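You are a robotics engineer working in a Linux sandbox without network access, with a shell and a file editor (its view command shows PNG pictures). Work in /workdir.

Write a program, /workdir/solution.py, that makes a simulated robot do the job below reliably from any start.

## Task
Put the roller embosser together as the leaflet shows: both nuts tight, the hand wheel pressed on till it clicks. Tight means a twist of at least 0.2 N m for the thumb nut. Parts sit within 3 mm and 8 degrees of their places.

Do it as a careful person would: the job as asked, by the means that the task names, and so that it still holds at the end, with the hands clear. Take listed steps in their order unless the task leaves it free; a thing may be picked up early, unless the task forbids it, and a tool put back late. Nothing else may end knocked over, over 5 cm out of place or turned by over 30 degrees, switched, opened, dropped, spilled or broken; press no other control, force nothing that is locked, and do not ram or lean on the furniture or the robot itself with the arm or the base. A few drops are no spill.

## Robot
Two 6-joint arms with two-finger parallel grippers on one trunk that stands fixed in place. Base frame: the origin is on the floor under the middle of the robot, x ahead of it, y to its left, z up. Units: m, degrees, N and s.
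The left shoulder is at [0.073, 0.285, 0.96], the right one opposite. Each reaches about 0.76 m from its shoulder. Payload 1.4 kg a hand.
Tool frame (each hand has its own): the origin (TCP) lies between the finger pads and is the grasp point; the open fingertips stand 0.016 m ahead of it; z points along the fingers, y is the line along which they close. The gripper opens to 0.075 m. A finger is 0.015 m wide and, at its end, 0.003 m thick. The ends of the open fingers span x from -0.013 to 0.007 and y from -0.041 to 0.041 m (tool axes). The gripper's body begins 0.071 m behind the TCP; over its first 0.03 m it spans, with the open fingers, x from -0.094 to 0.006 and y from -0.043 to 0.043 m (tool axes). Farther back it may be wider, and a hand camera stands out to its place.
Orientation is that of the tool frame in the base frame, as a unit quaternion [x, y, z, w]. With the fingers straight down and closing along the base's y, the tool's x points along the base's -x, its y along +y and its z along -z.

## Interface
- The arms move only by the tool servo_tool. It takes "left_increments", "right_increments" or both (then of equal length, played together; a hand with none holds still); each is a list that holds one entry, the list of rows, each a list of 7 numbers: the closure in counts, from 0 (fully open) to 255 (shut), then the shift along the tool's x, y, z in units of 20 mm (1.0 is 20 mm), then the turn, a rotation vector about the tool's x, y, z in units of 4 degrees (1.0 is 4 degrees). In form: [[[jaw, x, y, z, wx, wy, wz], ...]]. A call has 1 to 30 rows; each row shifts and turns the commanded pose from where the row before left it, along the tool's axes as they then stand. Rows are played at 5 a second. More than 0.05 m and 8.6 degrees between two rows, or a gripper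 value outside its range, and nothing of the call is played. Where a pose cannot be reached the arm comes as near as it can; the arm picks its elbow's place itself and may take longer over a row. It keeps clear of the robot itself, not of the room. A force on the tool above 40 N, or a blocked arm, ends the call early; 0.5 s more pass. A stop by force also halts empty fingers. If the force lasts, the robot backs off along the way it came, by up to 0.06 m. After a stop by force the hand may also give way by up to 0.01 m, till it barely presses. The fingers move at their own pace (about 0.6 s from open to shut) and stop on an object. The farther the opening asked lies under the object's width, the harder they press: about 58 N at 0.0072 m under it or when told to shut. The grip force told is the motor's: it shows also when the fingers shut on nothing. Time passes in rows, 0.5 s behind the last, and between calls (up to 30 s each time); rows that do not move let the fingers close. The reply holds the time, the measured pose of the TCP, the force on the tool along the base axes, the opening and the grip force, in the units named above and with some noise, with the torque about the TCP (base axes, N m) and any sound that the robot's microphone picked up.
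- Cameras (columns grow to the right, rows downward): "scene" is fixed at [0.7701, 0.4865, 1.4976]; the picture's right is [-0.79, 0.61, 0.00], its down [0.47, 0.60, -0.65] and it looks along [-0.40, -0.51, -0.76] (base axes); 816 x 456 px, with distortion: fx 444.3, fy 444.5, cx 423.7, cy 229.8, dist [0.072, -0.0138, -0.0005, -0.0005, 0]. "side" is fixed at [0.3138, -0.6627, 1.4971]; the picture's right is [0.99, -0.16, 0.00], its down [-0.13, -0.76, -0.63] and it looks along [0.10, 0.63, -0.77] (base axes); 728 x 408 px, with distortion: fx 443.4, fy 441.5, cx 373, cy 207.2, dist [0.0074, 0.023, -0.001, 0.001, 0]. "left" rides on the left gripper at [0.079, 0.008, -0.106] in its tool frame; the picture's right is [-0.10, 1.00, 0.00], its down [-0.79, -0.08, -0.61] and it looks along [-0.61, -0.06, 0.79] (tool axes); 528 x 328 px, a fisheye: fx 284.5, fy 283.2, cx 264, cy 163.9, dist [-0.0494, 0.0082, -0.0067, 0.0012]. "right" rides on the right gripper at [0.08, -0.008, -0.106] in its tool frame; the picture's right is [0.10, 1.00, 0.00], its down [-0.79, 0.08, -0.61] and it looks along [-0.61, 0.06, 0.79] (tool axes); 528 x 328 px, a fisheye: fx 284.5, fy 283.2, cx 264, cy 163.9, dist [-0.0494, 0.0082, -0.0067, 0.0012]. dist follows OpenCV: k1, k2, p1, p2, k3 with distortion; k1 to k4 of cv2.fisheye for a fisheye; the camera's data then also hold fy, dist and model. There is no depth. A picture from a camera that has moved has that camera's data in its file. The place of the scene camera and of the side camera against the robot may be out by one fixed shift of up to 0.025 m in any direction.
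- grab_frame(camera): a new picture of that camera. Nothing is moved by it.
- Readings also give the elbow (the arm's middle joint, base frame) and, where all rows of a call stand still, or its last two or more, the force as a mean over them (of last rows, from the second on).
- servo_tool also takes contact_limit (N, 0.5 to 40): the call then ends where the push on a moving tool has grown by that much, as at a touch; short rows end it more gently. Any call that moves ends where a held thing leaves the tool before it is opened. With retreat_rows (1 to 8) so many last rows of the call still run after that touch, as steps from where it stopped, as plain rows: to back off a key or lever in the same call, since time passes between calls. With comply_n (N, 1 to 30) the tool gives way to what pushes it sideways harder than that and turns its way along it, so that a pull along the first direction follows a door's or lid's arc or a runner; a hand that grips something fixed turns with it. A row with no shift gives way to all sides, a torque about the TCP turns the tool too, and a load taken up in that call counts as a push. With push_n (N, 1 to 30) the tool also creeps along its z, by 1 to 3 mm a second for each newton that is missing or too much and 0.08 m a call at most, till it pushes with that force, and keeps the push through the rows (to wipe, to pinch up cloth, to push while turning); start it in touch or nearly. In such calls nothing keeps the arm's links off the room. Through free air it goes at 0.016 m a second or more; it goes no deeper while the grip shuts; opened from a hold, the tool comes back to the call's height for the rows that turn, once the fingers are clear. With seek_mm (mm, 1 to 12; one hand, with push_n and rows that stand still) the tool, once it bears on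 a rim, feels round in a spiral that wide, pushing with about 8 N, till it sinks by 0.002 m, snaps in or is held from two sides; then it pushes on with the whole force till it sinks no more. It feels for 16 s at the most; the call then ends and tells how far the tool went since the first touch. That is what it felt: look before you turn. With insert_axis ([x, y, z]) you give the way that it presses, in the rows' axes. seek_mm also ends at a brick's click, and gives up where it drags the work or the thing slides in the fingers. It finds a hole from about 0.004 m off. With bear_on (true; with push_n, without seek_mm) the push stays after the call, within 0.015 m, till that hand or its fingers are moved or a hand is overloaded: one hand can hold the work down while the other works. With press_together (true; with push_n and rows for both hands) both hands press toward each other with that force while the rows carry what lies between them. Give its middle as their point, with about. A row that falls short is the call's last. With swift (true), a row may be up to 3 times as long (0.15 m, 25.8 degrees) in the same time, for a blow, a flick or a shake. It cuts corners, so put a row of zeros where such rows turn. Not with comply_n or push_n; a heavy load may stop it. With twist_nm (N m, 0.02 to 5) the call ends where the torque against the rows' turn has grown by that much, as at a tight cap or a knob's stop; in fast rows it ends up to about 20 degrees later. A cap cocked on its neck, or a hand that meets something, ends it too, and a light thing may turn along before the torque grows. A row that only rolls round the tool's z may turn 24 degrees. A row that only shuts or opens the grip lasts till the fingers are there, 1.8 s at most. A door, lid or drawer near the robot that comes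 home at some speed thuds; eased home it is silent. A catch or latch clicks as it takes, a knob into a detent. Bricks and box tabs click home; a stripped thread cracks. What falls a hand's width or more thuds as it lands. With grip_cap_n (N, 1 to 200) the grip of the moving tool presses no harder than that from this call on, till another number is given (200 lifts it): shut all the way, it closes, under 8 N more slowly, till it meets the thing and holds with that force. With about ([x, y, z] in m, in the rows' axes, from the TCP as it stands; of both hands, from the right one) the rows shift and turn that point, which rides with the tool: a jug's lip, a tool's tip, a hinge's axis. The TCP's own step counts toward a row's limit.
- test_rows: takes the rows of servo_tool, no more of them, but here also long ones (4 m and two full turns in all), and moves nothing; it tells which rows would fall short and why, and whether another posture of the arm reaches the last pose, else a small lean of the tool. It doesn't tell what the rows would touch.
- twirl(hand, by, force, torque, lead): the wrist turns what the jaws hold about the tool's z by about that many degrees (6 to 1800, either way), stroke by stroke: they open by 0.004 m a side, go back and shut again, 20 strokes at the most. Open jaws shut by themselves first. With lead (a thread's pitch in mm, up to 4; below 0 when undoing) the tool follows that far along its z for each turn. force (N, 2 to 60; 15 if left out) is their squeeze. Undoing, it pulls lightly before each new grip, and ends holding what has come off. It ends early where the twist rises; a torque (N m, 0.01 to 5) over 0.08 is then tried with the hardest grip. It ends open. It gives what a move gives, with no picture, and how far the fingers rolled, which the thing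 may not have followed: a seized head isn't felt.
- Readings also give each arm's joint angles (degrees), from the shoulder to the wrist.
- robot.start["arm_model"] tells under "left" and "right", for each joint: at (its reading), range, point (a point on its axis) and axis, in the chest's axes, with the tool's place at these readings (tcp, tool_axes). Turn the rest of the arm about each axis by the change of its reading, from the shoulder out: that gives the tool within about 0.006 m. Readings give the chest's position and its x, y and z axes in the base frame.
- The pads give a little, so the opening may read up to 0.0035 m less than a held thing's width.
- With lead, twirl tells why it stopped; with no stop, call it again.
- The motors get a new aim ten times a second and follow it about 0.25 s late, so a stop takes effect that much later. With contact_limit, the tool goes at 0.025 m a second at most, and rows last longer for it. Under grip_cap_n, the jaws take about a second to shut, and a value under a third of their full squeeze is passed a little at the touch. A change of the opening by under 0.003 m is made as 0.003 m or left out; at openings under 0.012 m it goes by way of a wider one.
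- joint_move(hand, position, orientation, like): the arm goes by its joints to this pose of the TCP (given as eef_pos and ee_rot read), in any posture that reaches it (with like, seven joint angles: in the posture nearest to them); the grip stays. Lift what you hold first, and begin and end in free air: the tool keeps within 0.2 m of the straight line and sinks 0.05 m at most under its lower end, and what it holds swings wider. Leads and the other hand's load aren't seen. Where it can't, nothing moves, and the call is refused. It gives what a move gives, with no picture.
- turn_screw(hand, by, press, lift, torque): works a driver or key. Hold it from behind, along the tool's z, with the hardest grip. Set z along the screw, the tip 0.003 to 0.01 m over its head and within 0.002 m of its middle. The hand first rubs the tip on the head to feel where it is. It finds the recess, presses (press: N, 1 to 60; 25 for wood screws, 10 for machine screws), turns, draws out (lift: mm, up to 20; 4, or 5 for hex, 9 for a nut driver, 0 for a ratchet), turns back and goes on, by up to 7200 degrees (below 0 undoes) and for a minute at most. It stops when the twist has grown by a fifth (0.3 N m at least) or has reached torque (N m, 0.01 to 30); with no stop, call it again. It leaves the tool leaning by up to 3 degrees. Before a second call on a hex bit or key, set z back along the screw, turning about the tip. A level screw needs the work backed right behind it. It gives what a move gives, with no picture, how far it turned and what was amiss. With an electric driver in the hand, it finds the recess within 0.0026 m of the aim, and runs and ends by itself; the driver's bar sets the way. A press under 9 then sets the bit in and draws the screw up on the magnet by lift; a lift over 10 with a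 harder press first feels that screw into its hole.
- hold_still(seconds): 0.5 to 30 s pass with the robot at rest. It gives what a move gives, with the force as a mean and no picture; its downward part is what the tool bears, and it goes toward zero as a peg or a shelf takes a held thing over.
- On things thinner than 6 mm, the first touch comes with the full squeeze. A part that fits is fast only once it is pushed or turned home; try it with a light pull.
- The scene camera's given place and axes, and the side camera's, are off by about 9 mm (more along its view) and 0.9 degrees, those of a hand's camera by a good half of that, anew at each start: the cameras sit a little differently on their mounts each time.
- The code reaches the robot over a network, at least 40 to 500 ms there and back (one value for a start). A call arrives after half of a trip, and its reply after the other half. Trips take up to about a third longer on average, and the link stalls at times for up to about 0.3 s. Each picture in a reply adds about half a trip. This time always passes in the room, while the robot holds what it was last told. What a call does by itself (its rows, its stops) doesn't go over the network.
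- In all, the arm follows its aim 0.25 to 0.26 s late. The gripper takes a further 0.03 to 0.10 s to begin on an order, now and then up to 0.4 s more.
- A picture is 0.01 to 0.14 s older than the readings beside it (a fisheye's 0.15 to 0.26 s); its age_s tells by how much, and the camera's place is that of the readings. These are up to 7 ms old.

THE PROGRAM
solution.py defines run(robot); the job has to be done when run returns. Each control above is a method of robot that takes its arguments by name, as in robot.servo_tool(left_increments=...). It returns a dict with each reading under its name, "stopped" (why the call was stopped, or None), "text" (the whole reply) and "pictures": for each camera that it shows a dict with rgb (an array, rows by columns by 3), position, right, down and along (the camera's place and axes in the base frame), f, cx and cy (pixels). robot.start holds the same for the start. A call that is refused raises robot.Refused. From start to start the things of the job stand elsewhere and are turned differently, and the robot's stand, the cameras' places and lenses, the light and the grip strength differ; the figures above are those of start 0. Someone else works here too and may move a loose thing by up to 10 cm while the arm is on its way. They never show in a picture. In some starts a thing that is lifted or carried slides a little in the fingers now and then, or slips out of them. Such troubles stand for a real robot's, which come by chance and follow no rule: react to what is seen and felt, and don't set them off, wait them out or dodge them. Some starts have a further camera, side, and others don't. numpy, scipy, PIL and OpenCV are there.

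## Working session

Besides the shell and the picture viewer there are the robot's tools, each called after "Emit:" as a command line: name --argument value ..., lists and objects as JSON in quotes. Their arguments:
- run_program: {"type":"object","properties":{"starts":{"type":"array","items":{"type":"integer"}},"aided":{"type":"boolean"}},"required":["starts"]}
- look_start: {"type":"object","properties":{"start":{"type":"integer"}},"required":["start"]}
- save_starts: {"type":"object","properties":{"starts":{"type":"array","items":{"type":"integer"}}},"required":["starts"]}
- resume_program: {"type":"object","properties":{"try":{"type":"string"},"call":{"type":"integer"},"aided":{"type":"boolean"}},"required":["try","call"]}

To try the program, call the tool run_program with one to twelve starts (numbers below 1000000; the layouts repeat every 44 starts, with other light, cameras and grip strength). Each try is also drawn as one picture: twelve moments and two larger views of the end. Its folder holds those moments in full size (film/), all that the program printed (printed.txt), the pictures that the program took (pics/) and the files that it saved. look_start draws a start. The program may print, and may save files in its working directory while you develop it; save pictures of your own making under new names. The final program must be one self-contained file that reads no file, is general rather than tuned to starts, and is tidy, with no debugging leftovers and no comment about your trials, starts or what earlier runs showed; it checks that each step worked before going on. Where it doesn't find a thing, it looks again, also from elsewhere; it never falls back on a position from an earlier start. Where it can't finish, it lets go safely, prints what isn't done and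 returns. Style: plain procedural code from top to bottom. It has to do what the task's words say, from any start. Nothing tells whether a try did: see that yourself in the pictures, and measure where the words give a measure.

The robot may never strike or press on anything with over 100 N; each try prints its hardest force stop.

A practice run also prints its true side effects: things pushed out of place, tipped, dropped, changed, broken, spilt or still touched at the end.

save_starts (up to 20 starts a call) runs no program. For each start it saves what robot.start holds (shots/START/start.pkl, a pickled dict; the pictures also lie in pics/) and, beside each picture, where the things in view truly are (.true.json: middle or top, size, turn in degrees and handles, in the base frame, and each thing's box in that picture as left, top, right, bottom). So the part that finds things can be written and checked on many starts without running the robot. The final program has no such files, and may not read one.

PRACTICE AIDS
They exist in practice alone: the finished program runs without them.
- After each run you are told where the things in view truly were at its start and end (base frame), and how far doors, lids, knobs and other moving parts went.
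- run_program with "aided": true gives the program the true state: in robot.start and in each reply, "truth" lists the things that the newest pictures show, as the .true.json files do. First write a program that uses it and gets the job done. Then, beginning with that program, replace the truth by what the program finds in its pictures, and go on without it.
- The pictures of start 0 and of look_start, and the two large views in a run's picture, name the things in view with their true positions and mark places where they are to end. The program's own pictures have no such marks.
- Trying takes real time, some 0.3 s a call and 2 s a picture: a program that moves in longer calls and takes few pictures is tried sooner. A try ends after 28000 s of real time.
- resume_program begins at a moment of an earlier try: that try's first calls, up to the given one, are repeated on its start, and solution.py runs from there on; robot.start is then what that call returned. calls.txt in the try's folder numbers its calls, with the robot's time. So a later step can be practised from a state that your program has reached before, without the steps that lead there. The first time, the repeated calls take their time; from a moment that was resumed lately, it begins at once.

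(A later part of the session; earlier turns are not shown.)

Emit:
run_program --starts '[1013,1015,1018,1025,1027,1029,1031,1035,1050,1051,1052,1055]' --aided false

```text
start 1013: the program ran to its end; ended at 963 s after 589 calls; force stops 0; side effects: none; picture: runs/048_start1013/film.png
truly, at the start (base frame, m): embosser frame middle [0.46, 0.103, 0.805], turned -174.0 degrees; half bearing middle [0.47, -0.363, 0.747], turned 41.0 degrees; double bearing middle [0.632, -0.053, 0.764], turned 120.0 degrees; half bearing middle [0.431, -0.282, 0.756], turned -90.0 degrees; spring pad middle [0.414, -0.194, 0.755], turned -49.0 degrees; half bearing middle [0.542, -0.209, 0.756], turned -155.0 degrees; double bearing middle [0.417, -0.341, 0.749], turned -26.0 degrees; half bearing middle [0.497, -0.12, 0.756], turned -90.0 degrees; spring pad middle [0.612, -0.351, 0.746], turned -112.0 degrees; rubber roller middle [0.446, 0.301, 0.764], turned 0.0 degrees; flower roller middle [0.522, 0.31, 0.764], turned 180.0 degrees; top bridge middle [0.645, 0.407, 0.757], turned 36.0 degrees; feed plate middle [0.641, -0.21, 0.762], turned -90.0 degrees; thumb nut middle [0.674, -0.315, 0.754], turned 123.0 degrees; thumb nut middle [0.465, -0.181, 0.754], turned -77.0 degrees; hand wheel middle [0.567, -0.13, 0.773], turned 180.0 degrees
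truly, at the end (base frame, m): embosser frame middle [0.446, 0.047, 0.805], turned 124.0 degrees; half bearing middle [0.476, -0.03, 0.78], turned 124.0 degrees; double bearing middle [0.476, -0.03, 0.802], turned 124.0 degrees; half bearing middle [0.476, -0.03, 0.824], turned -56.0 degrees; spring pad middle [0.476, -0.03, 0.837], turned -56.0 degrees; half bearing middle [0.386, 0.104, 0.78], turned -57.0 degrees; double bearing middle [0.387, 0.104, 0.802], turned 122.0 degrees; half bearing middle [0.387, 0.104, 0.824], turned -58.0 degrees; spring pad middle [0.387, 0.103, 0.837], turned -57.0 degrees; rubber roller middle [0.427, 0.044, 0.786], turned -146.0 degrees; flower roller middle [0.432, 0.037, 0.817], turned -146.0 degrees; top bridge middle [0.431, 0.037, 0.847], turned -56.0 degrees; feed plate middle [0.475, 0.066, 0.802], turned -56.0 degrees; thumb nut middle [0.369, 0.092, 0.855], turned 93.0 degrees; thumb nut middle [0.493, -0.018, 0.855], turned 6.0 degrees; hand wheel middle [0.374, 0.122, 0.786], turned -145.0 degrees

start 1015: the program ran to its end; ended at 858 s after 528 calls; force stops 0; side effects: none; picture: runs/048_start1015/film.png
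truly, at the start (base frame, m): embosser frame middle [0.493, -0.046, 0.805], turned 129.0 degrees; half bearing middle [0.604, -0.318, 0.756], turned -12.0 degrees; double bearing middle [0.394, -0.444, 0.755], turned -106.0 degrees; half bearing middle [0.441, -0.39, 0.756], turned -90.0 degrees; spring pad middle [0.534, -0.455, 0.746], turned -136.0 degrees; half bearing middle [0.471, -0.327, 0.756], turned -136.0 degrees; double bearing middle [0.599, -0.463, 0.755], turned -27.0 degrees; half bearing middle [0.507, -0.228, 0.756], turned -90.0 degrees; spring pad middle [0.537, -0.347, 0.755], turned -54.0 degrees; rubber roller middle [0.453, 0.192, 0.764], turned 0.0 degrees; flower roller middle [0.529, 0.202, 0.764], turned -180.0 degrees; top bridge middle [0.682, 0.285, 0.752], turned -72.0 degrees; feed plate middle [0.651, -0.317, 0.762], turned -90.0 degrees; thumb nut middle [0.429, -0.277, 0.754], turned -70.0 degrees; thumb nut middle [0.477, -0.458, 0.745], turned -45.0 degrees; hand wheel middle [0.576, -0.238, 0.773], turned -180.0 degrees
truly, at the end (base frame, m): embosser frame middle [0.448, -0.061, 0.805], turned 122.0 degrees; half bearing middle [0.39, -0.003, 0.78], turned 122.0 degrees; double bearing middle [0.477, -0.138, 0.802], turned -58.0 degrees; half bearing middle [0.39, -0.003, 0.824], turned -58.0 degrees; spring pad middle [0.391, -0.003, 0.837], turned -58.0 degrees; half bearing middle [0.476, -0.139, 0.78], turned -58.0 degrees; double bearing middle [0.39, -0.003, 0.802], turned 122.0 degrees; half bearing middle [0.477, -0.138, 0.824], turned -57.0 degrees; spring pad middle [0.476, -0.138, 0.837], turned -57.0 degrees; rubber roller middle [0.429, -0.064, 0.786], turned 32.0 degrees; flower roller middle [0.433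, -0.069, 0.817], turned -148.0 degrees; top bridge middle [0.433, -0.07, 0.847], turned 123.0 degrees; feed plate middle [0.477, -0.042, 0.802], turned -58.0 degrees; thumb nut middle [0.494, -0.127, 0.855], turned -148.0 degrees; thumb nut middle [0.372, -0.014, 0.855], turned -21.0 degrees; hand wheel middle [0.378, 0.016, 0.786], turned 32.0 degrees

start 1018: the program ran to its end; ended at 825 s after 512 calls; force stops 0; side effects: none; picture: runs/048_start1018/film.png
truly, at the start (base frame, m): embosser frame middle [0.482, -0.028, 0.805], turned 19.0 degrees; half bearing middle [0.435, -0.323, 0.756], turned 167.0 degrees; double bearing middle [0.265, 0.013, 0.749], turned 179.0 degrees; half bearing middle [0.324, -0.308, 0.756], turned -93.0 degrees; spring pad middle [0.315, -0.41, 0.746], turned 82.0 degrees; half bearing middle [0.377, -0.302, 0.756], turned -175.0 degrees; double bearing middle [0.395, -0.412, 0.755], turned 3.0 degrees; half bearing middle [0.398, -0.15, 0.756], turned -93.0 degrees; spring pad middle [0.393, -0.258, 0.755], turned -93.0 degrees; rubber roller middle [0.366, 0.273, 0.764], turned -3.0 degrees; flower roller middle [0.443, 0.279, 0.764], turned 177.0 degrees; top bridge middle [0.59, 0.33, 0.757], turned -15.0 degrees; feed plate middle [0.538, -0.246, 0.762], turned -93.0 degrees; thumb nut middle [0.442, -0.264, 0.754], turned 173.0 degrees; thumb nut middle [0.552, -0.389, 0.745], turned -150.0 degrees; hand wheel middle [0.467, -0.163, 0.773], turned 177.0 degrees
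truly, at the end (base frame, m): embosser frame middle [0.436, 0.019, 0.805], turned 120.0 degrees; half bearing middle [0.462, -0.059, 0.78], turned 120.0 degrees; double bearing middle [0.38, 0.08, 0.802], turned -60.0 degrees; half bearing middle [0.461, -0.059, 0.824], turned -60.0 degrees; spring pad middle [0.38, 0.079, 0.837], turned 120.0 degrees; half bearing middle [0.38, 0.08, 0.78], turned -60.0 degrees; double bearing middle [0.462, -0.059, 0.802], turned 120.0 degrees; half bearing middle [0.38, 0.08, 0.824], turned -60.0 degrees; spring pad middle [0.461, -0.058, 0.837], turned -60.0 degrees; rubber roller middle [0.417, 0.017, 0.786], turned -149.0 degrees; flower roller middle [0.421, 0.01, 0.817], turned 30.0 degrees; top bridge middle [0.42, 0.011, 0.847], turned -60.0 degrees; feed plate middle [0.466, 0.036, 0.802], turned -59.0 degrees; thumb nut middle [0.479, -0.048, 0.855], turned -87.0 degrees; thumb nut middle [0.362, 0.069, 0.855], turned -94.0 degrees; hand wheel middle [0.369, 0.099, 0.786], turned 30.0 degrees

start 1025: the program ran to its end; ended at 906 s after 571 calls; force stops 0; side effects: none; picture: runs/048_start1025/film.png
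truly, at the start (base frame, m): embosser frame middle [0.389, -0.023, 0.805], turned 179.0 degrees; half bearing middle [0.436, -0.459, 0.747], turned 30.0 degrees; double bearing middle [0.538, -0.09, 0.764], turned 5.0 degrees; half bearing middle [0.343, -0.386, 0.756], turned -89.0 degrees; spring pad middle [0.434, -0.352, 0.755], turned 81.0 degrees; half bearing middle [0.32, -0.342, 0.756], turned -46.0 degrees; double bearing middle [0.552, -0.462, 0.755], turned -53.0 degrees; half bearing middle [0.407, -0.223, 0.756], turned -89.0 degrees; spring pad middle [0.363, -0.429, 0.753], turned 34.0 degrees; rubber roller middle [0.35, 0.197, 0.764], turned 1.0 degrees; flower roller middle [0.426, 0.207, 0.764], turned -179.0 degrees; top bridge middle [0.58, 0.264, 0.752], turned 94.0 degrees; feed plate middle [0.552, -0.311, 0.762], turned -89.0 degrees; thumb nut middle [0.491, -0.299, 0.754], turned 108.0 degrees; thumb nut middle [0.439, -0.295, 0.754], turned -57.0 degrees; hand wheel middle [0.477, -0.232, 0.773], turned -179.0 degrees
truly, at the end (base frame, m): embosser frame middle [0.4, -0.05, 0.805], turned 122.0 degrees; half bearing middle [0.428, -0.128, 0.78], turned 122.0 degrees; double bearing middle [0.428, -0.128, 0.802], turned 122.0 degrees; half bearing middle [0.343, 0.009, 0.824], turned -60.0 degrees; spring pad middle [0.428, -0.127, 0.837], turned 121.0 degrees; half bearing middle [0.343, 0.009, 0.78], turned -59.0 degrees; double bearing middle [0.343, 0.009, 0.802], turned -60.0 degrees; half bearing middle [0.428, -0.128, 0.824], turned -58.0 degrees; spring pad middle [0.343, 0.009, 0.837], turned 121.0 degrees; rubber roller middle [0.381, -0.052, 0.786], turned 32.0 degrees; flower roller middle [0.385, -0.058, 0.817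], turned 32.0 degrees; top bridge middle [0.385, -0.059, 0.847], turned 122.0 degrees; feed plate middle [0.43, -0.031, 0.802], turned -58.0 degrees; thumb nut middle [0.325, -0.002, 0.855], turned 137.0 degrees; thumb nut middle [0.445, -0.116, 0.855], turned 23.0 degrees; hand wheel middle [0.331, 0.028, 0.786], turned 32.0 degrees

start 1027: the program ran to its end; ended at 1051 s after 509 calls; force stops 0; side effects: none; picture: runs/048_start1027/film.png
truly, at the start (base frame, m): embosser frame middle [0.376, 0.057, 0.805], turned 111.0 degrees; half bearing middle [0.393, -0.147, 0.756], turned -68.0 degrees; double bearing middle [0.614, -0.074, 0.76], turned -113.0 degrees; half bearing middle [0.34, -0.242, 0.756], turned -90.0 degrees; spring pad middle [0.34, -0.134, 0.755], turned -90.0 degrees; half bearing middle [0.481, -0.217, 0.756], turned 98.0 degrees; double bearing middle [0.512, -0.274, 0.764], turned 23.0 degrees; half bearing middle [0.406, -0.08, 0.756], turned -90.0 degrees; spring pad middle [0.409, -0.22, 0.755], turned -106.0 degrees; rubber roller middle [0.354, 0.341, 0.764], turned 0.0 degrees; flower roller middle [0.431, 0.35, 0.764], turned -180.0 degrees; top bridge middle [0.592, 0.421, 0.752], turned -115.0 degrees; feed plate middle [0.55, -0.17, 0.762], turned -90.0 degrees; thumb nut middle [0.48, -0.165, 0.754], turned 90.0 degrees; thumb nut middle [0.358, -0.314, 0.745], turned -72.0 degrees; hand wheel middle [0.476, -0.09, 0.773], turned -180.0 degrees
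truly, at the end (base frame, m): embosser frame middle [0.413, 0.103, 0.805], turned 115.0 degrees; half bearing middle [0.432, 0.023, 0.78], turned -65.0 degrees; double bearing middle [0.363, 0.169, 0.851], turned -62.0 degrees; half bearing middle [0.34, -0.241, 0.756], turned -90.0 degrees; spring pad middle [0.34, -0.133, 0.755], turned -90.0 degrees; half bearing middle [0.364, 0.169, 0.78], turned 115.0 degrees; double bearing middle [0.432, 0.023, 0.802], turned 115.0 degrees; half bearing middle [0.406, -0.079, 0.756], turned -90.0 degrees; spring pad middle [0.409, -0.219, 0.755], turned -106.0 degrees; rubber roller middle [0.394, 0.106, 0.787], turned -155.0 degrees; flower roller middle [0.431, 0.351, 0.764], turned -180.0 degrees; top bridge middle [0.592, 0.422, 0.752], turned -115.0 degrees; feed plate middle [0.55, -0.169, 0.762], turned -90.0 degrees; thumb nut middle [0.48, -0.164, 0.754], turned 90.0 degrees; thumb nut middle [0.358, -0.314, 0.745], turned -72.0 degrees; hand wheel middle [0.476, -0.089, 0.773], turned -180.0 degrees
Stopped: no double bearing was found
Not done: double bearing, flower roller, upper half bearing, upper half bearing, spring pad, spring pad, top bridge, thumb nut, thumb nut, feed plate, hand wheel

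start 1029: the program ran to its end; ended at 841 s after 544 calls; force stops 0; side effects: none; picture: runs/048_start1029/film.png
truly, at the start (base frame, m): embosser frame middle [0.44, -0.036, 0.805], turned 0.0 degrees; half bearing middle [0.341, -0.327, 0.756], turned 107.0 degrees; double bearing middle [0.271, 0.049, 0.764], turned 36.0 degrees; half bearing middle [0.272, -0.322, 0.756], turned -92.0 degrees; spring pad middle [0.335, -0.226, 0.755], turned 155.0 degrees; half bearing middle [0.27, -0.235, 0.756], turned -62.0 degrees; double bearing middle [0.352, -0.411, 0.755], turned 56.0 degrees; half bearing middle [0.344, -0.162, 0.756], turned -92.0 degrees; spring pad middle [0.258, -0.41, 0.746], turned -26.0 degrees; rubber roller middle [0.307, 0.26, 0.764], turned -2.0 degrees; flower roller middle [0.384, 0.267, 0.764], turned 178.0 degrees; top bridge middle [0.521, 0.324, 0.759], turned -63.0 degrees; feed plate middle [0.485, -0.257, 0.762], turned -92.0 degrees; thumb nut middle [0.5, -0.394, 0.745], turned 54.0 degrees; thumb nut middle [0.407, -0.258, 0.754], turned -157.0 degrees; hand wheel middle [0.413, -0.175, 0.773], turned 178.0 degrees
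truly, at the end (base frame, m): embosser frame middle [0.431, -0.003, 0.805], turned 121.0 degrees; half bearing middle [0.457, -0.081, 0.78], turned 121.0 degrees; double bearing middle [0.375, 0.057, 0.802], turned 120.0 degrees; half bearing middle [0.375, 0.057, 0.824], turned -60.0 degrees; spring pad middle [0.457, -0.081, 0.837], turned 121.0 degrees; half bearing middle [0.375, 0.057, 0.78], turned -59.0 degrees; double bearing middle [0.457, -0.081, 0.802], turned 121.0 degrees; half bearing middle [0.457, -0.081, 0.824], turned -59.0 degrees; spring pad middle [0.375, 0.057, 0.837], turned 120.0 degrees; rubber roller middle [0.412, -0.005, 0.786], turned -149.0 degrees; flower roller middle [0.416, -0.011, 0.817], turned 31.0 degrees; top bridge middle [0.416, -0.011, 0.847], turned -59.0 degrees; feed plate middle [0.461, 0.014, 0.802], turned -59.0 degrees; thumb nut middle [0.357, 0.046, 0.855], turned 46.0 degrees; thumb nut middle [0.475, -0.07, 0.855], turned 110.0 degrees; hand wheel middle [0.364, 0.076, 0.786], turned 30.0 degrees

start 1031: the program ran to its end; ended at 1000 s after 555 calls; force stops 0; side effects: none; picture: runs/048_start1031/film.png
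truly, at the start (base frame, m): embosser frame middle [0.312, 0.071, 0.805], turned 82.0 degrees; half bearing middle [0.323, -0.252, 0.756], turned 155.0 degrees; double bearing middle [0.239, -0.061, 0.764], turned 105.0 degrees; half bearing middle [0.24, -0.242, 0.756], turned -90.0 degrees; spring pad middle [0.227, -0.144, 0.755], turned -126.0 degrees; half bearing middle [0.325, -0.207, 0.756], turned 82.0 degrees; double bearing middle [0.269, -0.307, 0.755], turned -109.0 degrees; half bearing middle [0.306, -0.08, 0.756], turned -90.0 degrees; spring pad middle [0.471, -0.29, 0.746], turned -88.0 degrees; rubber roller middle [0.254, 0.34, 0.764], turned 0.0 degrees; flower roller middle [0.331, 0.35, 0.764], turned -180.0 degrees; top bridge middle [0.455, 0.418, 0.76], turned -44.0 degrees; feed plate middle [0.45, -0.17, 0.762], turned -90.0 degrees; thumb nut middle [0.288, -0.132, 0.754], turned -71.0 degrees; thumb nut middle [0.406, -0.311, 0.745], turned 143.0 degrees; hand wheel middle [0.376, -0.09, 0.773], turned -180.0 degrees
truly, at the end (base frame, m): embosser frame middle [0.398, 0.087, 0.805], turned 113.0 degrees; half bearing middle [0.352, 0.154, 0.78], turned 112.0 degrees; double bearing middle [0.413, 0.006, 0.802], turned 113.0 degrees; half bearing middle [0.351, 0.154, 0.824], turned 112.0 degrees; spring pad middle [0.413, 0.007, 0.837], turned -68.0 degrees; half bearing middle [0.413, 0.006, 0.78], turned 113.0 degrees; double bearing middle [0.351, 0.155, 0.802], turned 112.0 degrees; half bearing middle [0.413, 0.006, 0.824], turned -68.0 degrees; rubber roller middle [0.379, 0.088, 0.786], turned -158.0 degrees; flower roller middle [0.382, 0.08, 0.817], turned 23.0 degrees; top bridge middle [0.382, 0.081, 0.847], turned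 -68.0 degrees; feed plate middle [0.43, 0.1, 0.802], turned -67.0 degrees; thumb nut middle [0.332, 0.146, 0.855], turned -53.0 degrees; thumb nut middle [0.432, 0.015, 0.855], turned -95.0 degrees; hand wheel middle [0.343, 0.176, 0.786], turned -158.0 degrees; burnisher middle [0.235, -0.59, 0.752], turned -86.0 degrees

start 1035: the program ran to its end; ended at 2389 s after 1488 calls; force stops 0; side effects: none; picture: runs/048_start1035/film.png
truly, at the start (base frame, m): embosser frame middle [0.405, 0.052, 0.805], turned -100.0 degrees; half bearing middle [0.49, -0.224, 0.756], turned 169.0 degrees; double bearing middle [0.585, -0.016, 0.764], turned 32.0 degrees; half bearing middle [0.34, -0.242, 0.756], turned -90.0 degrees; spring pad middle [0.34, -0.134, 0.755], turned -90.0 degrees; half bearing middle [0.476, -0.173, 0.756], turned -150.0 degrees; double bearing middle [0.411, -0.284, 0.76], turned -14.0 degrees; half bearing middle [0.406, -0.08, 0.756], turned -90.0 degrees; spring pad middle [0.387, -0.218, 0.755], turned -72.0 degrees; rubber roller middle [0.354, 0.34, 0.764], turned 0.0 degrees; flower roller middle [0.431, 0.35, 0.764], turned -180.0 degrees; top bridge middle [0.55, 0.44, 0.758], turned 44.0 degrees; feed plate middle [0.55, -0.17, 0.762], turned -90.0 degrees; thumb nut middle [0.505, -0.284, 0.752], turned -163.0 degrees; thumb nut middle [0.352, -0.293, 0.745], turned -67.0 degrees; hand wheel middle [0.476, -0.09, 0.773], turned -180.0 degrees
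truly, at the end (base frame, m): embosser frame middle [0.401, 0.085, 0.805], turned 123.0 degrees; half bearing middle [0.431, 0.009, 0.78], turned 123.0 degrees; double bearing middle [0.342, 0.143, 0.802], turned 123.0 degrees; half bearing middle [0.43, 0.009, 0.824], turned -57.0 degrees; spring pad middle [0.342, 0.143, 0.837], turned -57.0 degrees; half bearing middle [0.342, 0.143, 0.78], turned -57.0 degrees; double bearing middle [0.431, 0.009, 0.802], turned 123.0 degrees; half bearing middle [0.342, 0.143, 0.824], turned -57.0 degrees; spring pad middle [0.43, 0.009, 0.837], turned -57.0 degrees; rubber roller middle [0.382, 0.083, 0.786], turned 34.0 degrees; flower roller middle [0.385, 0.077, 0.817], turned 33.0 degrees; top bridge middle [0.386, 0.076, 0.847], turned -57.0 degrees; feed plate middle [0.431, 0.104, 0.802], turned -57.0 degrees; thumb nut middle [0.325, 0.131, 0.855], turned 60.0 degrees; thumb nut middle [0.448, 0.02, 0.855], turned 139.0 degrees; hand wheel middle [0.33, 0.162, 0.786], turned -145.0 degrees
Stopped: the hand wheel did not go in
Not done: hand wheel

start 1050: the program ran to its end; ended at 839 s after 504 calls; force stops 0; side effects: none; picture: runs/048_start1050/film.png
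truly, at the start (base frame, m): embosser frame middle [0.335, 0.022, 0.805], turned -23.0 degrees; half bearing middle [0.397, -0.342, 0.756], turned -9.0 degrees; double bearing middle [0.497, 0.049, 0.764], turned 77.0 degrees; half bearing middle [0.29, -0.342, 0.756], turned -90.0 degrees; spring pad middle [0.36, -0.393, 0.746], turned 88.0 degrees; half bearing middle [0.397, -0.246, 0.756], turned -46.0 degrees; double bearing middle [0.491, -0.411, 0.755], turned 165.0 degrees; half bearing middle [0.356, -0.18, 0.756], turned -90.0 degrees; spring pad middle [0.447, -0.337, 0.755], turned -106.0 degrees; rubber roller middle [0.304, 0.24, 0.764], turned 0.0 degrees; flower roller middle [0.381, 0.25, 0.764], turned -180.0 degrees; top bridge middle [0.471, 0.234, 0.76], turned 90.0 degrees; feed plate middle [0.5, -0.27, 0.762], turned -90.0 degrees; thumb nut middle [0.348, -0.321, 0.754], turned 116.0 degrees; thumb nut middle [0.305, -0.407, 0.745], turned -110.0 degrees; hand wheel middle [0.426, -0.19, 0.773], turned -180.0 degrees
truly, at the end (base frame, m): embosser frame middle [0.402, -0.015, 0.805], turned 121.0 degrees; half bearing middle [0.346, 0.045, 0.78], turned -60.0 degrees; double bearing middle [0.346, 0.045, 0.802], turned 120.0 degrees; half bearing middle [0.428, -0.093, 0.824], turned -59.0 degrees; spring pad middle [0.346, 0.045, 0.837], turned -60.0 degrees; half bearing middle [0.429, -0.093, 0.78], turned -59.0 degrees; double bearing middle [0.429, -0.093, 0.802], turned -59.0 degrees; half bearing middle [0.346, 0.045, 0.824], turned -61.0 degrees; spring pad middle [0.428, -0.093, 0.837], turned -59.0 degrees; rubber roller middle [0.383, -0.017, 0.786], turned -149.0 degrees; flower roller middle [0.387, -0.023, 0.817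], turned 31.0 degrees; top bridge middle [0.388, -0.024, 0.847], turned 121.0 degrees; feed plate middle [0.432, 0.002, 0.802], turned -59.0 degrees; thumb nut middle [0.446, -0.082, 0.855], turned 125.0 degrees; thumb nut middle [0.328, 0.034, 0.855], turned -52.0 degrees; hand wheel middle [0.335, 0.064, 0.786], turned -149.0 degrees

start 1051: the program ran to its end; ended at 1222 s after 757 calls; force stops 0; side effects: none; picture: runs/048_start1051/film.png
truly, at the start (base frame, m): embosser frame middle [0.535, 0.085, 0.805], turned -124.0 degrees; half bearing middle [0.607, -0.277, 0.756], turned 176.0 degrees; double bearing middle [0.386, -0.023, 0.76], turned 122.0 degrees; half bearing middle [0.44, -0.242, 0.756], turned -90.0 degrees; spring pad middle [0.446, -0.155, 0.755], turned 83.0 degrees; half bearing middle [0.577, -0.141, 0.756], turned -132.0 degrees; double bearing middle [0.557, -0.311, 0.749], turned 119.0 degrees; half bearing middle [0.506, -0.08, 0.756], turned -90.0 degrees; spring pad middle [0.486, -0.193, 0.755], turned 95.0 degrees; rubber roller middle [0.454, 0.34, 0.764], turned 0.0 degrees; flower roller middle [0.531, 0.35, 0.764], turned -180.0 degrees; top bridge middle [0.672, 0.385, 0.752], turned 1.0 degrees; feed plate middle [0.65, -0.17, 0.762], turned -90.0 degrees; thumb nut middle [0.413, -0.299, 0.745], turned -73.0 degrees; thumb nut middle [0.501, -0.299, 0.745], turned 159.0 degrees; hand wheel middle [0.576, -0.09, 0.773], turned -180.0 degrees
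truly, at the end (base frame, m): embosser frame middle [0.456, 0.087, 0.805], turned 124.0 degrees; half bearing middle [0.487, 0.01, 0.78], turned -56.0 degrees; double bearing middle [0.487, 0.01, 0.802], turned 124.0 degrees; half bearing middle [0.397, 0.144, 0.824], turned 123.0 degrees; spring pad middle [0.397, 0.143, 0.837], turned 124.0 degrees; half bearing middle [0.397, 0.144, 0.78], turned 123.0 degrees; double bearing middle [0.397, 0.144, 0.802], turned 124.0 degrees; half bearing middle [0.486, 0.01, 0.824], turned -57.0 degrees; spring pad middle [0.486, 0.01, 0.837], turned 123.0 degrees; rubber roller middle [0.437, 0.084, 0.787], turned -146.0 degrees; flower roller middle [0.442, 0.077, 0.817], turned -146.0 degrees; top bridge middle [0.441, 0.076, 0.847], turned -56.0 degrees; feed plate middle [0.485, 0.105, 0.802], turned 124.0 degrees; thumb nut middle [0.503, 0.022, 0.855], turned -57.0 degrees; thumb nut middle [0.38, 0.132, 0.855], turned -145.0 degrees; hand wheel middle [0.384, 0.162, 0.787], turned -146.0 degrees

start 1052: the program ran to its end; ended at 943 s after 631 calls; force stops 0; side effects: none; picture: runs/048_start1052/film.png
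truly, at the start (base frame, m): embosser frame middle [0.378, 0.132, 0.805], turned -87.0 degrees; half bearing middle [0.472, -0.146, 0.756], turned -91.0 degrees; double bearing middle [0.557, 0.057, 0.764], turned 138.0 degrees; half bearing middle [0.332, -0.238, 0.756], turned -89.0 degrees; spring pad middle [0.351, -0.14, 0.755], turned -11.0 degrees; half bearing middle [0.426, -0.333, 0.747], turned -41.0 degrees; double bearing middle [0.319, -0.311, 0.755], turned -82.0 degrees; half bearing middle [0.395, -0.074, 0.756], turned -89.0 degrees; spring pad middle [0.463, -0.193, 0.755], turned -110.0 degrees; rubber roller middle [0.335, 0.345, 0.764], turned 1.0 degrees; flower roller middle [0.411, 0.356, 0.764], turned -179.0 degrees; top bridge middle [0.542, 0.384, 0.758], turned 117.0 degrees; feed plate middle [0.541, -0.162, 0.762], turned -89.0 degrees; thumb nut middle [0.34, -0.199, 0.754], turned 78.0 degrees; thumb nut middle [0.491, -0.29, 0.745], turned -116.0 degrees; hand wheel middle [0.465, -0.083, 0.773], turned -179.0 degrees
truly, at the end (base frame, m): embosser frame middle [0.416, 0.068, 0.805], turned 123.0 degrees; half bearing middle [0.446, -0.009, 0.78], turned -57.0 degrees; double bearing middle [0.358, 0.126, 0.802], turned 123.0 degrees; half bearing middle [0.445, -0.009, 0.824], turned -57.0 degrees; spring pad middle [0.358, 0.125, 0.837], turned 123.0 degrees; double bearing middle [0.446, -0.009, 0.802], turned -57.0 degrees; half bearing middle [0.358, 0.125, 0.824], turned -57.0 degrees; spring pad middle [0.445, -0.009, 0.837], turned -57.0 degrees; rubber roller middle [0.398, 0.065, 0.787], turned 33.0 degrees; flower roller middle [0.401, 0.058, 0.817], turned 33.0 degrees; top bridge middle [0.401, 0.059, 0.847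], turned 123.0 degrees; feed plate middle [0.446, 0.086, 0.802], turned -57.0 degrees; thumb nut middle [0.463, 0.002, 0.855], turned -10.0 degrees; thumb nut middle [0.34, 0.114, 0.855], turned 121.0 degrees; hand wheel middle [0.346, 0.144, 0.787], turned -147.0 degrees; burnisher middle [0.335, -0.59, 0.752], turned -86.0 degrees

start 1055: the program ran to its end; ended at 823 s after 501 calls; force stops 0; side effects: none; picture: runs/048_start1055/film.png
truly, at the start (base frame, m): embosser frame middle [0.388, -0.015, 0.805], turned 83.0 degrees; half bearing middle [0.403, -0.266, 0.756], turned -4.0 degrees; double bearing middle [0.61, -0.152, 0.76], turned -103.0 degrees; half bearing middle [0.34, -0.342, 0.756], turned -90.0 degrees; spring pad middle [0.34, -0.234, 0.755], turned -90.0 degrees; half bearing middle [0.395, -0.347, 0.756], turned -28.0 degrees; double bearing middle [0.431, -0.393, 0.755], turned -80.0 degrees; half bearing middle [0.406, -0.18, 0.756], turned -90.0 degrees; spring pad middle [0.515, -0.411, 0.746], turned 46.0 degrees; rubber roller middle [0.354, 0.24, 0.764], turned 0.0 degrees; flower roller middle [0.431, 0.25, 0.764], turned -180.0 degrees; top bridge middle [0.554, 0.333, 0.759], turned 40.0 degrees; feed plate middle [0.55, -0.27, 0.762], turned -90.0 degrees; thumb nut middle [0.48, -0.265, 0.754], turned 90.0 degrees; thumb nut middle [0.498, -0.327, 0.754], turned -71.0 degrees; hand wheel middle [0.476, -0.19, 0.773], turned -180.0 degrees
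truly, at the end (base frame, m): embosser frame middle [0.411, -0.012, 0.805], turned 120.0 degrees; half bearing middle [0.356, 0.05, 0.78], turned -60.0 degrees; double bearing middle [0.356, 0.05, 0.802], turned -61.0 degrees; half bearing middle [0.436, -0.09, 0.824], turned -60.0 degrees; spring pad middle [0.436, -0.09, 0.837], turned -60.0 degrees; half bearing middle [0.436, -0.09, 0.78], turned -60.0 degrees; double bearing middle [0.436, -0.09, 0.802], turned -60.0 degrees; half bearing middle [0.356, 0.049, 0.824], turned -61.0 degrees; spring pad middle [0.356, 0.049, 0.837], turned 119.0 degrees; rubber roller middle [0.392, -0.013, 0.786], turned -150.0 degrees; flower roller middle [0.396, -0.02, 0.817], turned 30.0 degrees; top bridge middle [0.397, -0.021, 0.847], turned -60.0 degrees; feed plate middle [0.442, 0.006, 0.802], turned -60.0 degrees; thumb nut middle [0.338, 0.039, 0.855], turned 109.0 degrees; thumb nut middle [0.454, -0.079, 0.855], turned -106.0 degrees; hand wheel middle [0.345, 0.069, 0.786], turned 30.0 degrees
```

```bash
cd /workdir && cat src/o_wheel.py; cat scratch/m43.py | head -40; ls runs/048_start1035/pics | tail -150 | tr '\n' ' '; echo; sed -n 1,3p runs/048_start1035/calls.txt | cut -c1-300; grep -n -i "snap\|click\|heard" runs/048_start1035/calls.txt | head; ls runs/048_start1027/pics | tr '\n' ' '
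```

```text
# ---------------------------------------------------------------- pressing the hand wheel home

CLAMP_OPEN = 0.066
CLAMP_BACK = shift(z=-0.022)


def clamp_poses():
    """Tool poses in the frame that have one fingertip behind the post and the other on the face of the hand wheel."""
    found = []
    for tilt, y, z in ((24, 34, 37), (31, 31.5, 42), (40, 29, 43)):
        along = -spin(np.radians(-tilt) * X) @ Z
        found.append(pose(np.transpose([np.cross(-X, along), -X, along]), np.array([92.5, y, z]) * MM - 0.016 * along))
    return np.array(found)


def clamp_costs(cell, where):
    """For each arm and clamping pose, what it costs with the frame at that pose."""
    tools = where @ clamp_poses()
    crowded = [needed_rise(tool @ CLAMP_BACK, CLAMP_OPEN, [STAND], Z, 4 * MM) > 0 for tool in tools]
    return reach_costs(cell, tools) + np.where(crowded, np.inf, 0)


def press_wheel(cell, attempt):
    """Squeezes the hand wheel onto its stub, against the post, in another way at each attempt. Returns whether it has clicked home."""
    costs = clamp_costs(cell, cell["frame"]["pose"])
    if not np.isfinite(costs.min()):
        raise Trouble("the hand wheel can't be reached for pressing")
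    side, choice = np.unravel_index(np.argsort(costs, None)[attempt % (costs < costs.min() + 25).sum()], costs.shape)
    arm, clamp = cell["arms"][side], shift(y=-0.4 * attempt * MM) @ clamp_poses()[choice]
    park(cell, other_arm(cell, arm))
    arm["asked"] = CLAMP_OPEN
    travel(cell, arm, cell["frame"]["pose"] @ shift(z=0.06) @ clamp @ CLAMP_BACK)
    look_at_frame(cell, arm)
    tool = cell["frame"]["pose"] @ clamp
    settle_at(cell, arm, shift(z=0.05) @ tool @ CLAMP_BACK, 1.5 * MM, 2)
    settle_at(cell, arm, tool @ CLAMP_BACK, 1.5 * MM, 2)
    advance(cell, arm, tool, 0.04)
    settle_at(cell, arm, tool, 1.5 * MM, 2)
    set_opening(cell, arm, 0.0)
    if not cell["clicked"]:
        tips = apply(arm["aim"], 0.012 * Z)
        rocking = [nudged(arm["aim"], np.r_[np.zeros(3), np.radians(degrees) * Z], tips) for degrees in (2, 4, 0, -2, -4, 0)]
        play(cell, [(arm, rocking)])
    let_go(cell, arm, CLAMP_OPEN, tool[:3, :3] @ CLAMP_BACK[:3, 3])
    return cell["clicked"]
import numpy as np,sys
sys.path.insert(0,'/workdir/tools')
from lib import src
exec(src('a','b','c','d','e','f','g','h','j','k'))
K=['frame','half','double','half','pad','half','double','half','pad','rubber','flower','bridge','feed','nut','nut','wheel']
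D={881:"450 46 805 123;480 -31 780 123;479 -31 802 123;479 -31 824 -57;479 -31 837 -57;391 103 780 -58;391 103 802 122;391 103 824 -57;392 103 837 -57;431 43 787 33;435 36 817 33;435 35 847 -57;478 65 802 -57;374 91 855 76;497 -19 855 1;379 122 787 33",
883:"449 -57 805 123;390 1 780 123;479 -133 802 -57;390 1 824 -56;391 1 837 -57;479 -133 780 -57;390 1 802 -56;479 -133 824 -57;479 -133 837 -57;430 -59 786 34;434 -66 817 34;435 -67 847 123;478 -37 802 -57;496 -121 855 0;373 -11 855 1;378 19 786 34",
893:"406 -49 805 121;433 -127 780 121;433 -127 802 121;350 10 824 -60;433 -127 837 121;349 10 780 -60;350 10 802 -60;433 -127 824 -59;350 10 837 121;387 -51 786 -148;392 -59 817 31;391 -59 847 122;436 -32 802 -58;332 -1 855 0;451 -116 855 0;338 29 786 32",
894:"404 120 805 126;343 175 780 -55;437 44 802 126;343 175 824 126;437 45 837 126;437 44 780 126;343 175 802 -54;437 45 824 -54;344 174 837 -54;386 116 786 -144;391 109 817 36;390 109 847 125;432 140 802 -54;326 162 855 0;454 57 855 0;330 193 786 36",
896:"399 36 805 114;416 -44 780 -66;351 103 802 113;351 103 824 114;415 -44 837 113;351 103 780 112;416 -44 802 -66;415 -44 824 -66;351 103 837 -66;380 37 786 24;383 28 817 24;383 30 847 -66;431 50 802 -66;434 -36 855 0;332 94 855 0;342 123 786 -156",
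897:"429 4 805 120;454 -75 780 120;373 64 802 119;373 64 824 -60;454 -74 837 120;373 64 780 -61;454 -75 802 120;454 -75 824 -60;373 64 837 120;410 2 786 -149;414 -5 817 31;413 -5 847 -60;459 21 802 -60;355 53 855 0;472 -64 855 0;361 83 786 31",
902:"404 134 805 120;430 56 780 121;430 56 802 -60;348 195 824 120;430 57 837 120;348 195 780 -60;348 195 802 120;430 56 824 -60;348 195 837 120;385 132 786 -149;388 127 817 31;389 126 847 120;433 152 802 -59;330 184 855 0;448 67 855 0;337 214 786 31",
903:"401 84 805 125;433 8 780 125;340 140 802 125;432 8 824 -55;341 139 837 -55;340 140 780 -55;433 8 802 125;340 139 824 -56;432 8 837 -55;382 80 786 -145;386 74 817 35;386 73 847 -55;429 103 802 -55;323 127 855 0;449 20 855 0;328 158 786 35",
904:"417 -43 805 124;358 15 780 -57;358 15 802 -56;447 -119 824 -56;447 -119 837 -57;447 -119 780 -56;447 -119 802 124;358 14 824 -57;359 14 837 -56;398 -46 786 34;403 -53 817 34;403 -52 847 123;446 -24 802 -56;341 3 855 0;464 -107 855 0;346 33 786 34",
913:"403 13 805 121;347 74 780 -59;429 -65 802 121;429 -65 824 -59;347 73 837 121;429 -65 780 -59;346 73 802 -60;347 73 824 -60;429 -64 837 121;384 11 786 -149;387 5 817 31;388 4 847 121;432 32 802 -59;447 -54 855 0;329 62 855 0;335 93 786 31",
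919:"455 89 805 124;396 146 780 124;486 13 802 124;486 13 824 -56;395 145 837 124;486 13 780 -56;395 146 802 123;395 146 824 -57;486 13 837 124;436 86 786 -146;441 79 817 -146;440 78 847 -56;484 108 802 125;503 25 855 0;378 134 855 0;383 164 786 34",
923:"410 -13 805 120;355 48 780 -61;355 48 802 -61;435 -91 824 -60;435 -90 837 -60;435 -91 780 -60;435 -91 802 -60;355 48 824 -61;356 48 837 120;391 -14 786 -150;394 -20 817 30;395 -22 847 -60;441 4 802 -60;337 38 855 0;453 -80 855 0;344 68 786 30"}
np.set_printoptions(suppress=True,precision=1,linewidth=200)
for s,t in D.items():
    A=np.array([r.split() for r in t.split(';')],float);d=[]
    sl=A[1:9,:2];u=spin(np.radians(A[0,3])*Z)[:2,0];side=np.sign((sl-A[0,:2])@u);yaw=heading((sl*side[:,None]).sum(0))
    F=shift(*A[0,:2]*MM,.749)@turn(Z,yaw);out={}
    for k,a in zip(K[1:],A[1:]):
        p=apply(inverse(F),a[:3]*MM)
        e=min((p-q['pose'][:3,3]-(9.5*MM*X if k=='rubber' else 0) for q in SEATS if q['kind']==k),key=np.linalg.norm)*1000
        ang=0 if k=='nut' else abs((a[3]-yaw-(90 if k in('rubber','flower','wheel') else 0)+90)%180-90)
        out[k]=max(out.get(k,(0,0)),(round(np.linalg.norm(e),1),round(ang)))
    print(s,' '.join('%s %.1f/%d'%(k,*v) for k,v in out.items()))
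833_left.json 833_left.png 835_left.json 835_left.png 837_left.json 837_left.png 839_left.json 839_left.png 841_left.json 841_left.png 845_right.json 845_right.png 847_right.json 847_right.png 849_right.json 849_right.png 851_right.json 851_right.png 853_right.json 853_right.png 855_right.json 855_right.png 858_left.json 858_left.png 860_left.json 860_left.png 862_left.json 862_left.png 864_left.json 864_left.png 866_left.json 866_left.png 868_left.json 868_left.png 871_right.json 871_right.png 874_left.json 874_left.png 876_left.json 876_left.png 878_left.json 878_left.png 880_left.json 880_left.png 883_left.json 883_left.png 885_left.json 885_left.png 888_right.json 888_right.png 890_right.json 890_right.png 892_right.json 892_right.png 894_right.json 894_right.png 896_right.json 896_right.png 898_right.json 898_right.png 901_left.json 901_left.png 903_left.json 903_left.png 905_left.json 905_left.png 907_left.json 907_left.png 909_left.json 909_left.png 911_left.json 911_left.png 914_right.json 914_right.png 917_left.json 917_left.png 919_left.json 919_left.png 921_left.json 921_left.png 924_left.json 924_left.png 926_left.json 926_left.png 928_left.json 928_left.png 931_right.json 931_right.png 933_right.json 933_right.png 935_right.json 935_right.png 937_right.json 937_right.png 939_right.json 939_right.png 941_right.json 941_right.png 944_left.json 944_left.png 946_left.json 946_left.png 948_left.json 948_left.png 950_left.json 950_left.png 952_left.json 952_left.png 954_left.json 954_left.png 956_left.json 956_left.png 958_left.json 958_left.png 960_left.json 960_left.png 962_left.json 962_left.png 965_right.json 965_right.png 967_right.json 967_right.png 969_right.json 969_right.png 971_right.json 971_right.png 973_right.json 973_right.png 975_right.json 975_right.png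 978_right.json 978_right.png 981_left.json 981_left.png 983_left.json 983_left.png 985_left.json 985_left.png 987_left.json 987_left.png 989_left.json 989_left.png 991_left.json 991_left.png 994_right.json 994_right.png 996_right.json 996_right.png 998_right.json 998_right.png 
1 2.5 s servo_tool
2 2.6 s grab_frame
3 2.8 s grab_frame
000_left.json 000_left.png 000_right.json 000_right.png 000_scene.json 000_scene.png 000_side.json 000_side.png 002_left.json 002_left.png 003_right.json 003_right.png 006_left.json 006_left.png 008_left.json 008_left.png 011_left.json 011_left.png 013_left.json 013_left.png 017_right.json 017_right.png 020_right.json 020_right.png 022_right.json 022_right.png 025_right.json 025_right.png 027_right.json 027_right.png 030_right.json 030_right.png 033_right.json 033_right.png 050_left.json 050_left.png 054_right.json 054_right.png 064_right.json 064_right.png 081_right.json 081_right.png 084_right.json 084_right.png 093_right.json 093_right.png 108_right.json 108_right.png 112_left.json 112_left.png 119_left.json 119_left.png 122_left.json 122_left.png 126_left.json 126_left.png 138_left.json 138_left.png 151_left.json 151_left.png 166_left.json 166_left.png 170_right.json 170_right.png 180_right.json 180_right.png 193_right.json 193_right.png 195_right.json 195_right.png 204_right.json 204_right.png 216_right.json 216_right.png 219_right.json 219_right.png 235_right.json 235_right.png 245_right.json 245_right.png 259_right.json 259_right.png 273_right.json 273_right.png 293_right.json 293_right.png 296_right.json 296_right.png 298_right.json 298_right.png 301_left.json 301_left.png 303_left.json 303_left.png 305_left.json 305_left.png 308_left.json 308_left.png 310_left.json 310_left.png 312_left.json 312_left.png 315_right.json 315_right.png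 317_right.json 317_right.png 319_right.json 319_right.png 322_right.json 322_right.png 324_right.json 324_right.png 326_right.json 326_right.png 329_left.json 329_left.png 331_left.json 331_left.png 334_left.json 334_left.png 336_left.json 336_left.png 338_left.json 338_left.png 340_left.json 340_left.png 342_left.json 342_left.png 344_left.json 344_left.png 347_left.json 347_left.png 349_left.json 349_left.png 351_left.json 351_left.png 353_left.json 353_left.png 355_left.json 355_left.png 357_left.json 357_left.png 360_right.json 360_right.png 363_right.json 363_right.png 365_right.json 365_right.png 367_right.json 367_right.png 369_right.json 369_right.png 371_right.json 371_right.png 374_left.json 374_left.png 377_left.json 377_left.png 379_left.json 379_left.png 381_left.json 381_left.png 383_left.json 383_left.png 385_left.json 385_left.png 388_right.json 388_right.png 391_right.json 391_right.png 394_left.json 394_left.png 396_left.json 396_left.png 398_left.json 398_left.png 400_left.json 400_left.png 402_left.json 402_left.png 404_left.json 404_left.png 408_right.json 408_right.png 410_right.json 410_right.png 412_right.json 412_right.png 414_right.json 414_right.png 416_right.json 416_right.png 418_right.json 418_right.png 421_left.json 421_left.png 424_left.json 424_left.png 426_left.json 426_left.png 428_left.json 428_left.png 430_left.json 430_left.png 432_left.json 432_left.png 434_left.json 434_left.png 436_left.json 436_left.png 438_left.json 438_left.png 441_left.json 441_left.png 443_left.json 443_left.png 445_left.json 445_left.png 448_right.json 448_right.png 450_right.json 450_right.png 452_right.json 452_right.png 454_right.json 454_right.png 456_right.json 456_right.png 458_right.json 458_right.png 462_left.json 462_left.png 464_left.json 464_left.png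 466_left.json 466_left.png 468_left.json 468_left.png 470_left.json 470_left.png 472_left.json 472_left.png 474_left.json 474_left.png 476_left.json 476_left.png 479_left.json 479_left.png 481_left.json 481_left.png 483_left.json 483_left.png 485_left.json 485_left.png 488_right.json 488_right.png 490_right.json 490_right.png 492_right.json 492_right.png 494_right.json 494_right.png 496_right.json 496_right.png 498_right.json 498_right.png 502_left.json 502_left.png 504_left.json 504_left.png 507_right.json 507_right.png 510_left.json 510_left.png 512_left.json 512_left.png 515_right.json 515_right.png 518_left.json 518_left.png 521_right.json 521_right.png 525_left.json 525_left.png 527_left.json 527_left.png 529_left.json 529_left.png 531_left.json 531_left.png 534_right.json 534_right.png 536_right.json 536_right.png 538_right.json 538_right.png 540_right.json 540_right.png 542_right.json 542_right.png 544_right.json 544_right.png 548_left.json 548_left.png 550_left.json 550_left.png 552_left.json 552_left.png 554_left.json 554_left.png 556_left.json 556_left.png 558_left.json 558_left.png 560_left.json 560_left.png 562_left.json 562_left.png 
```

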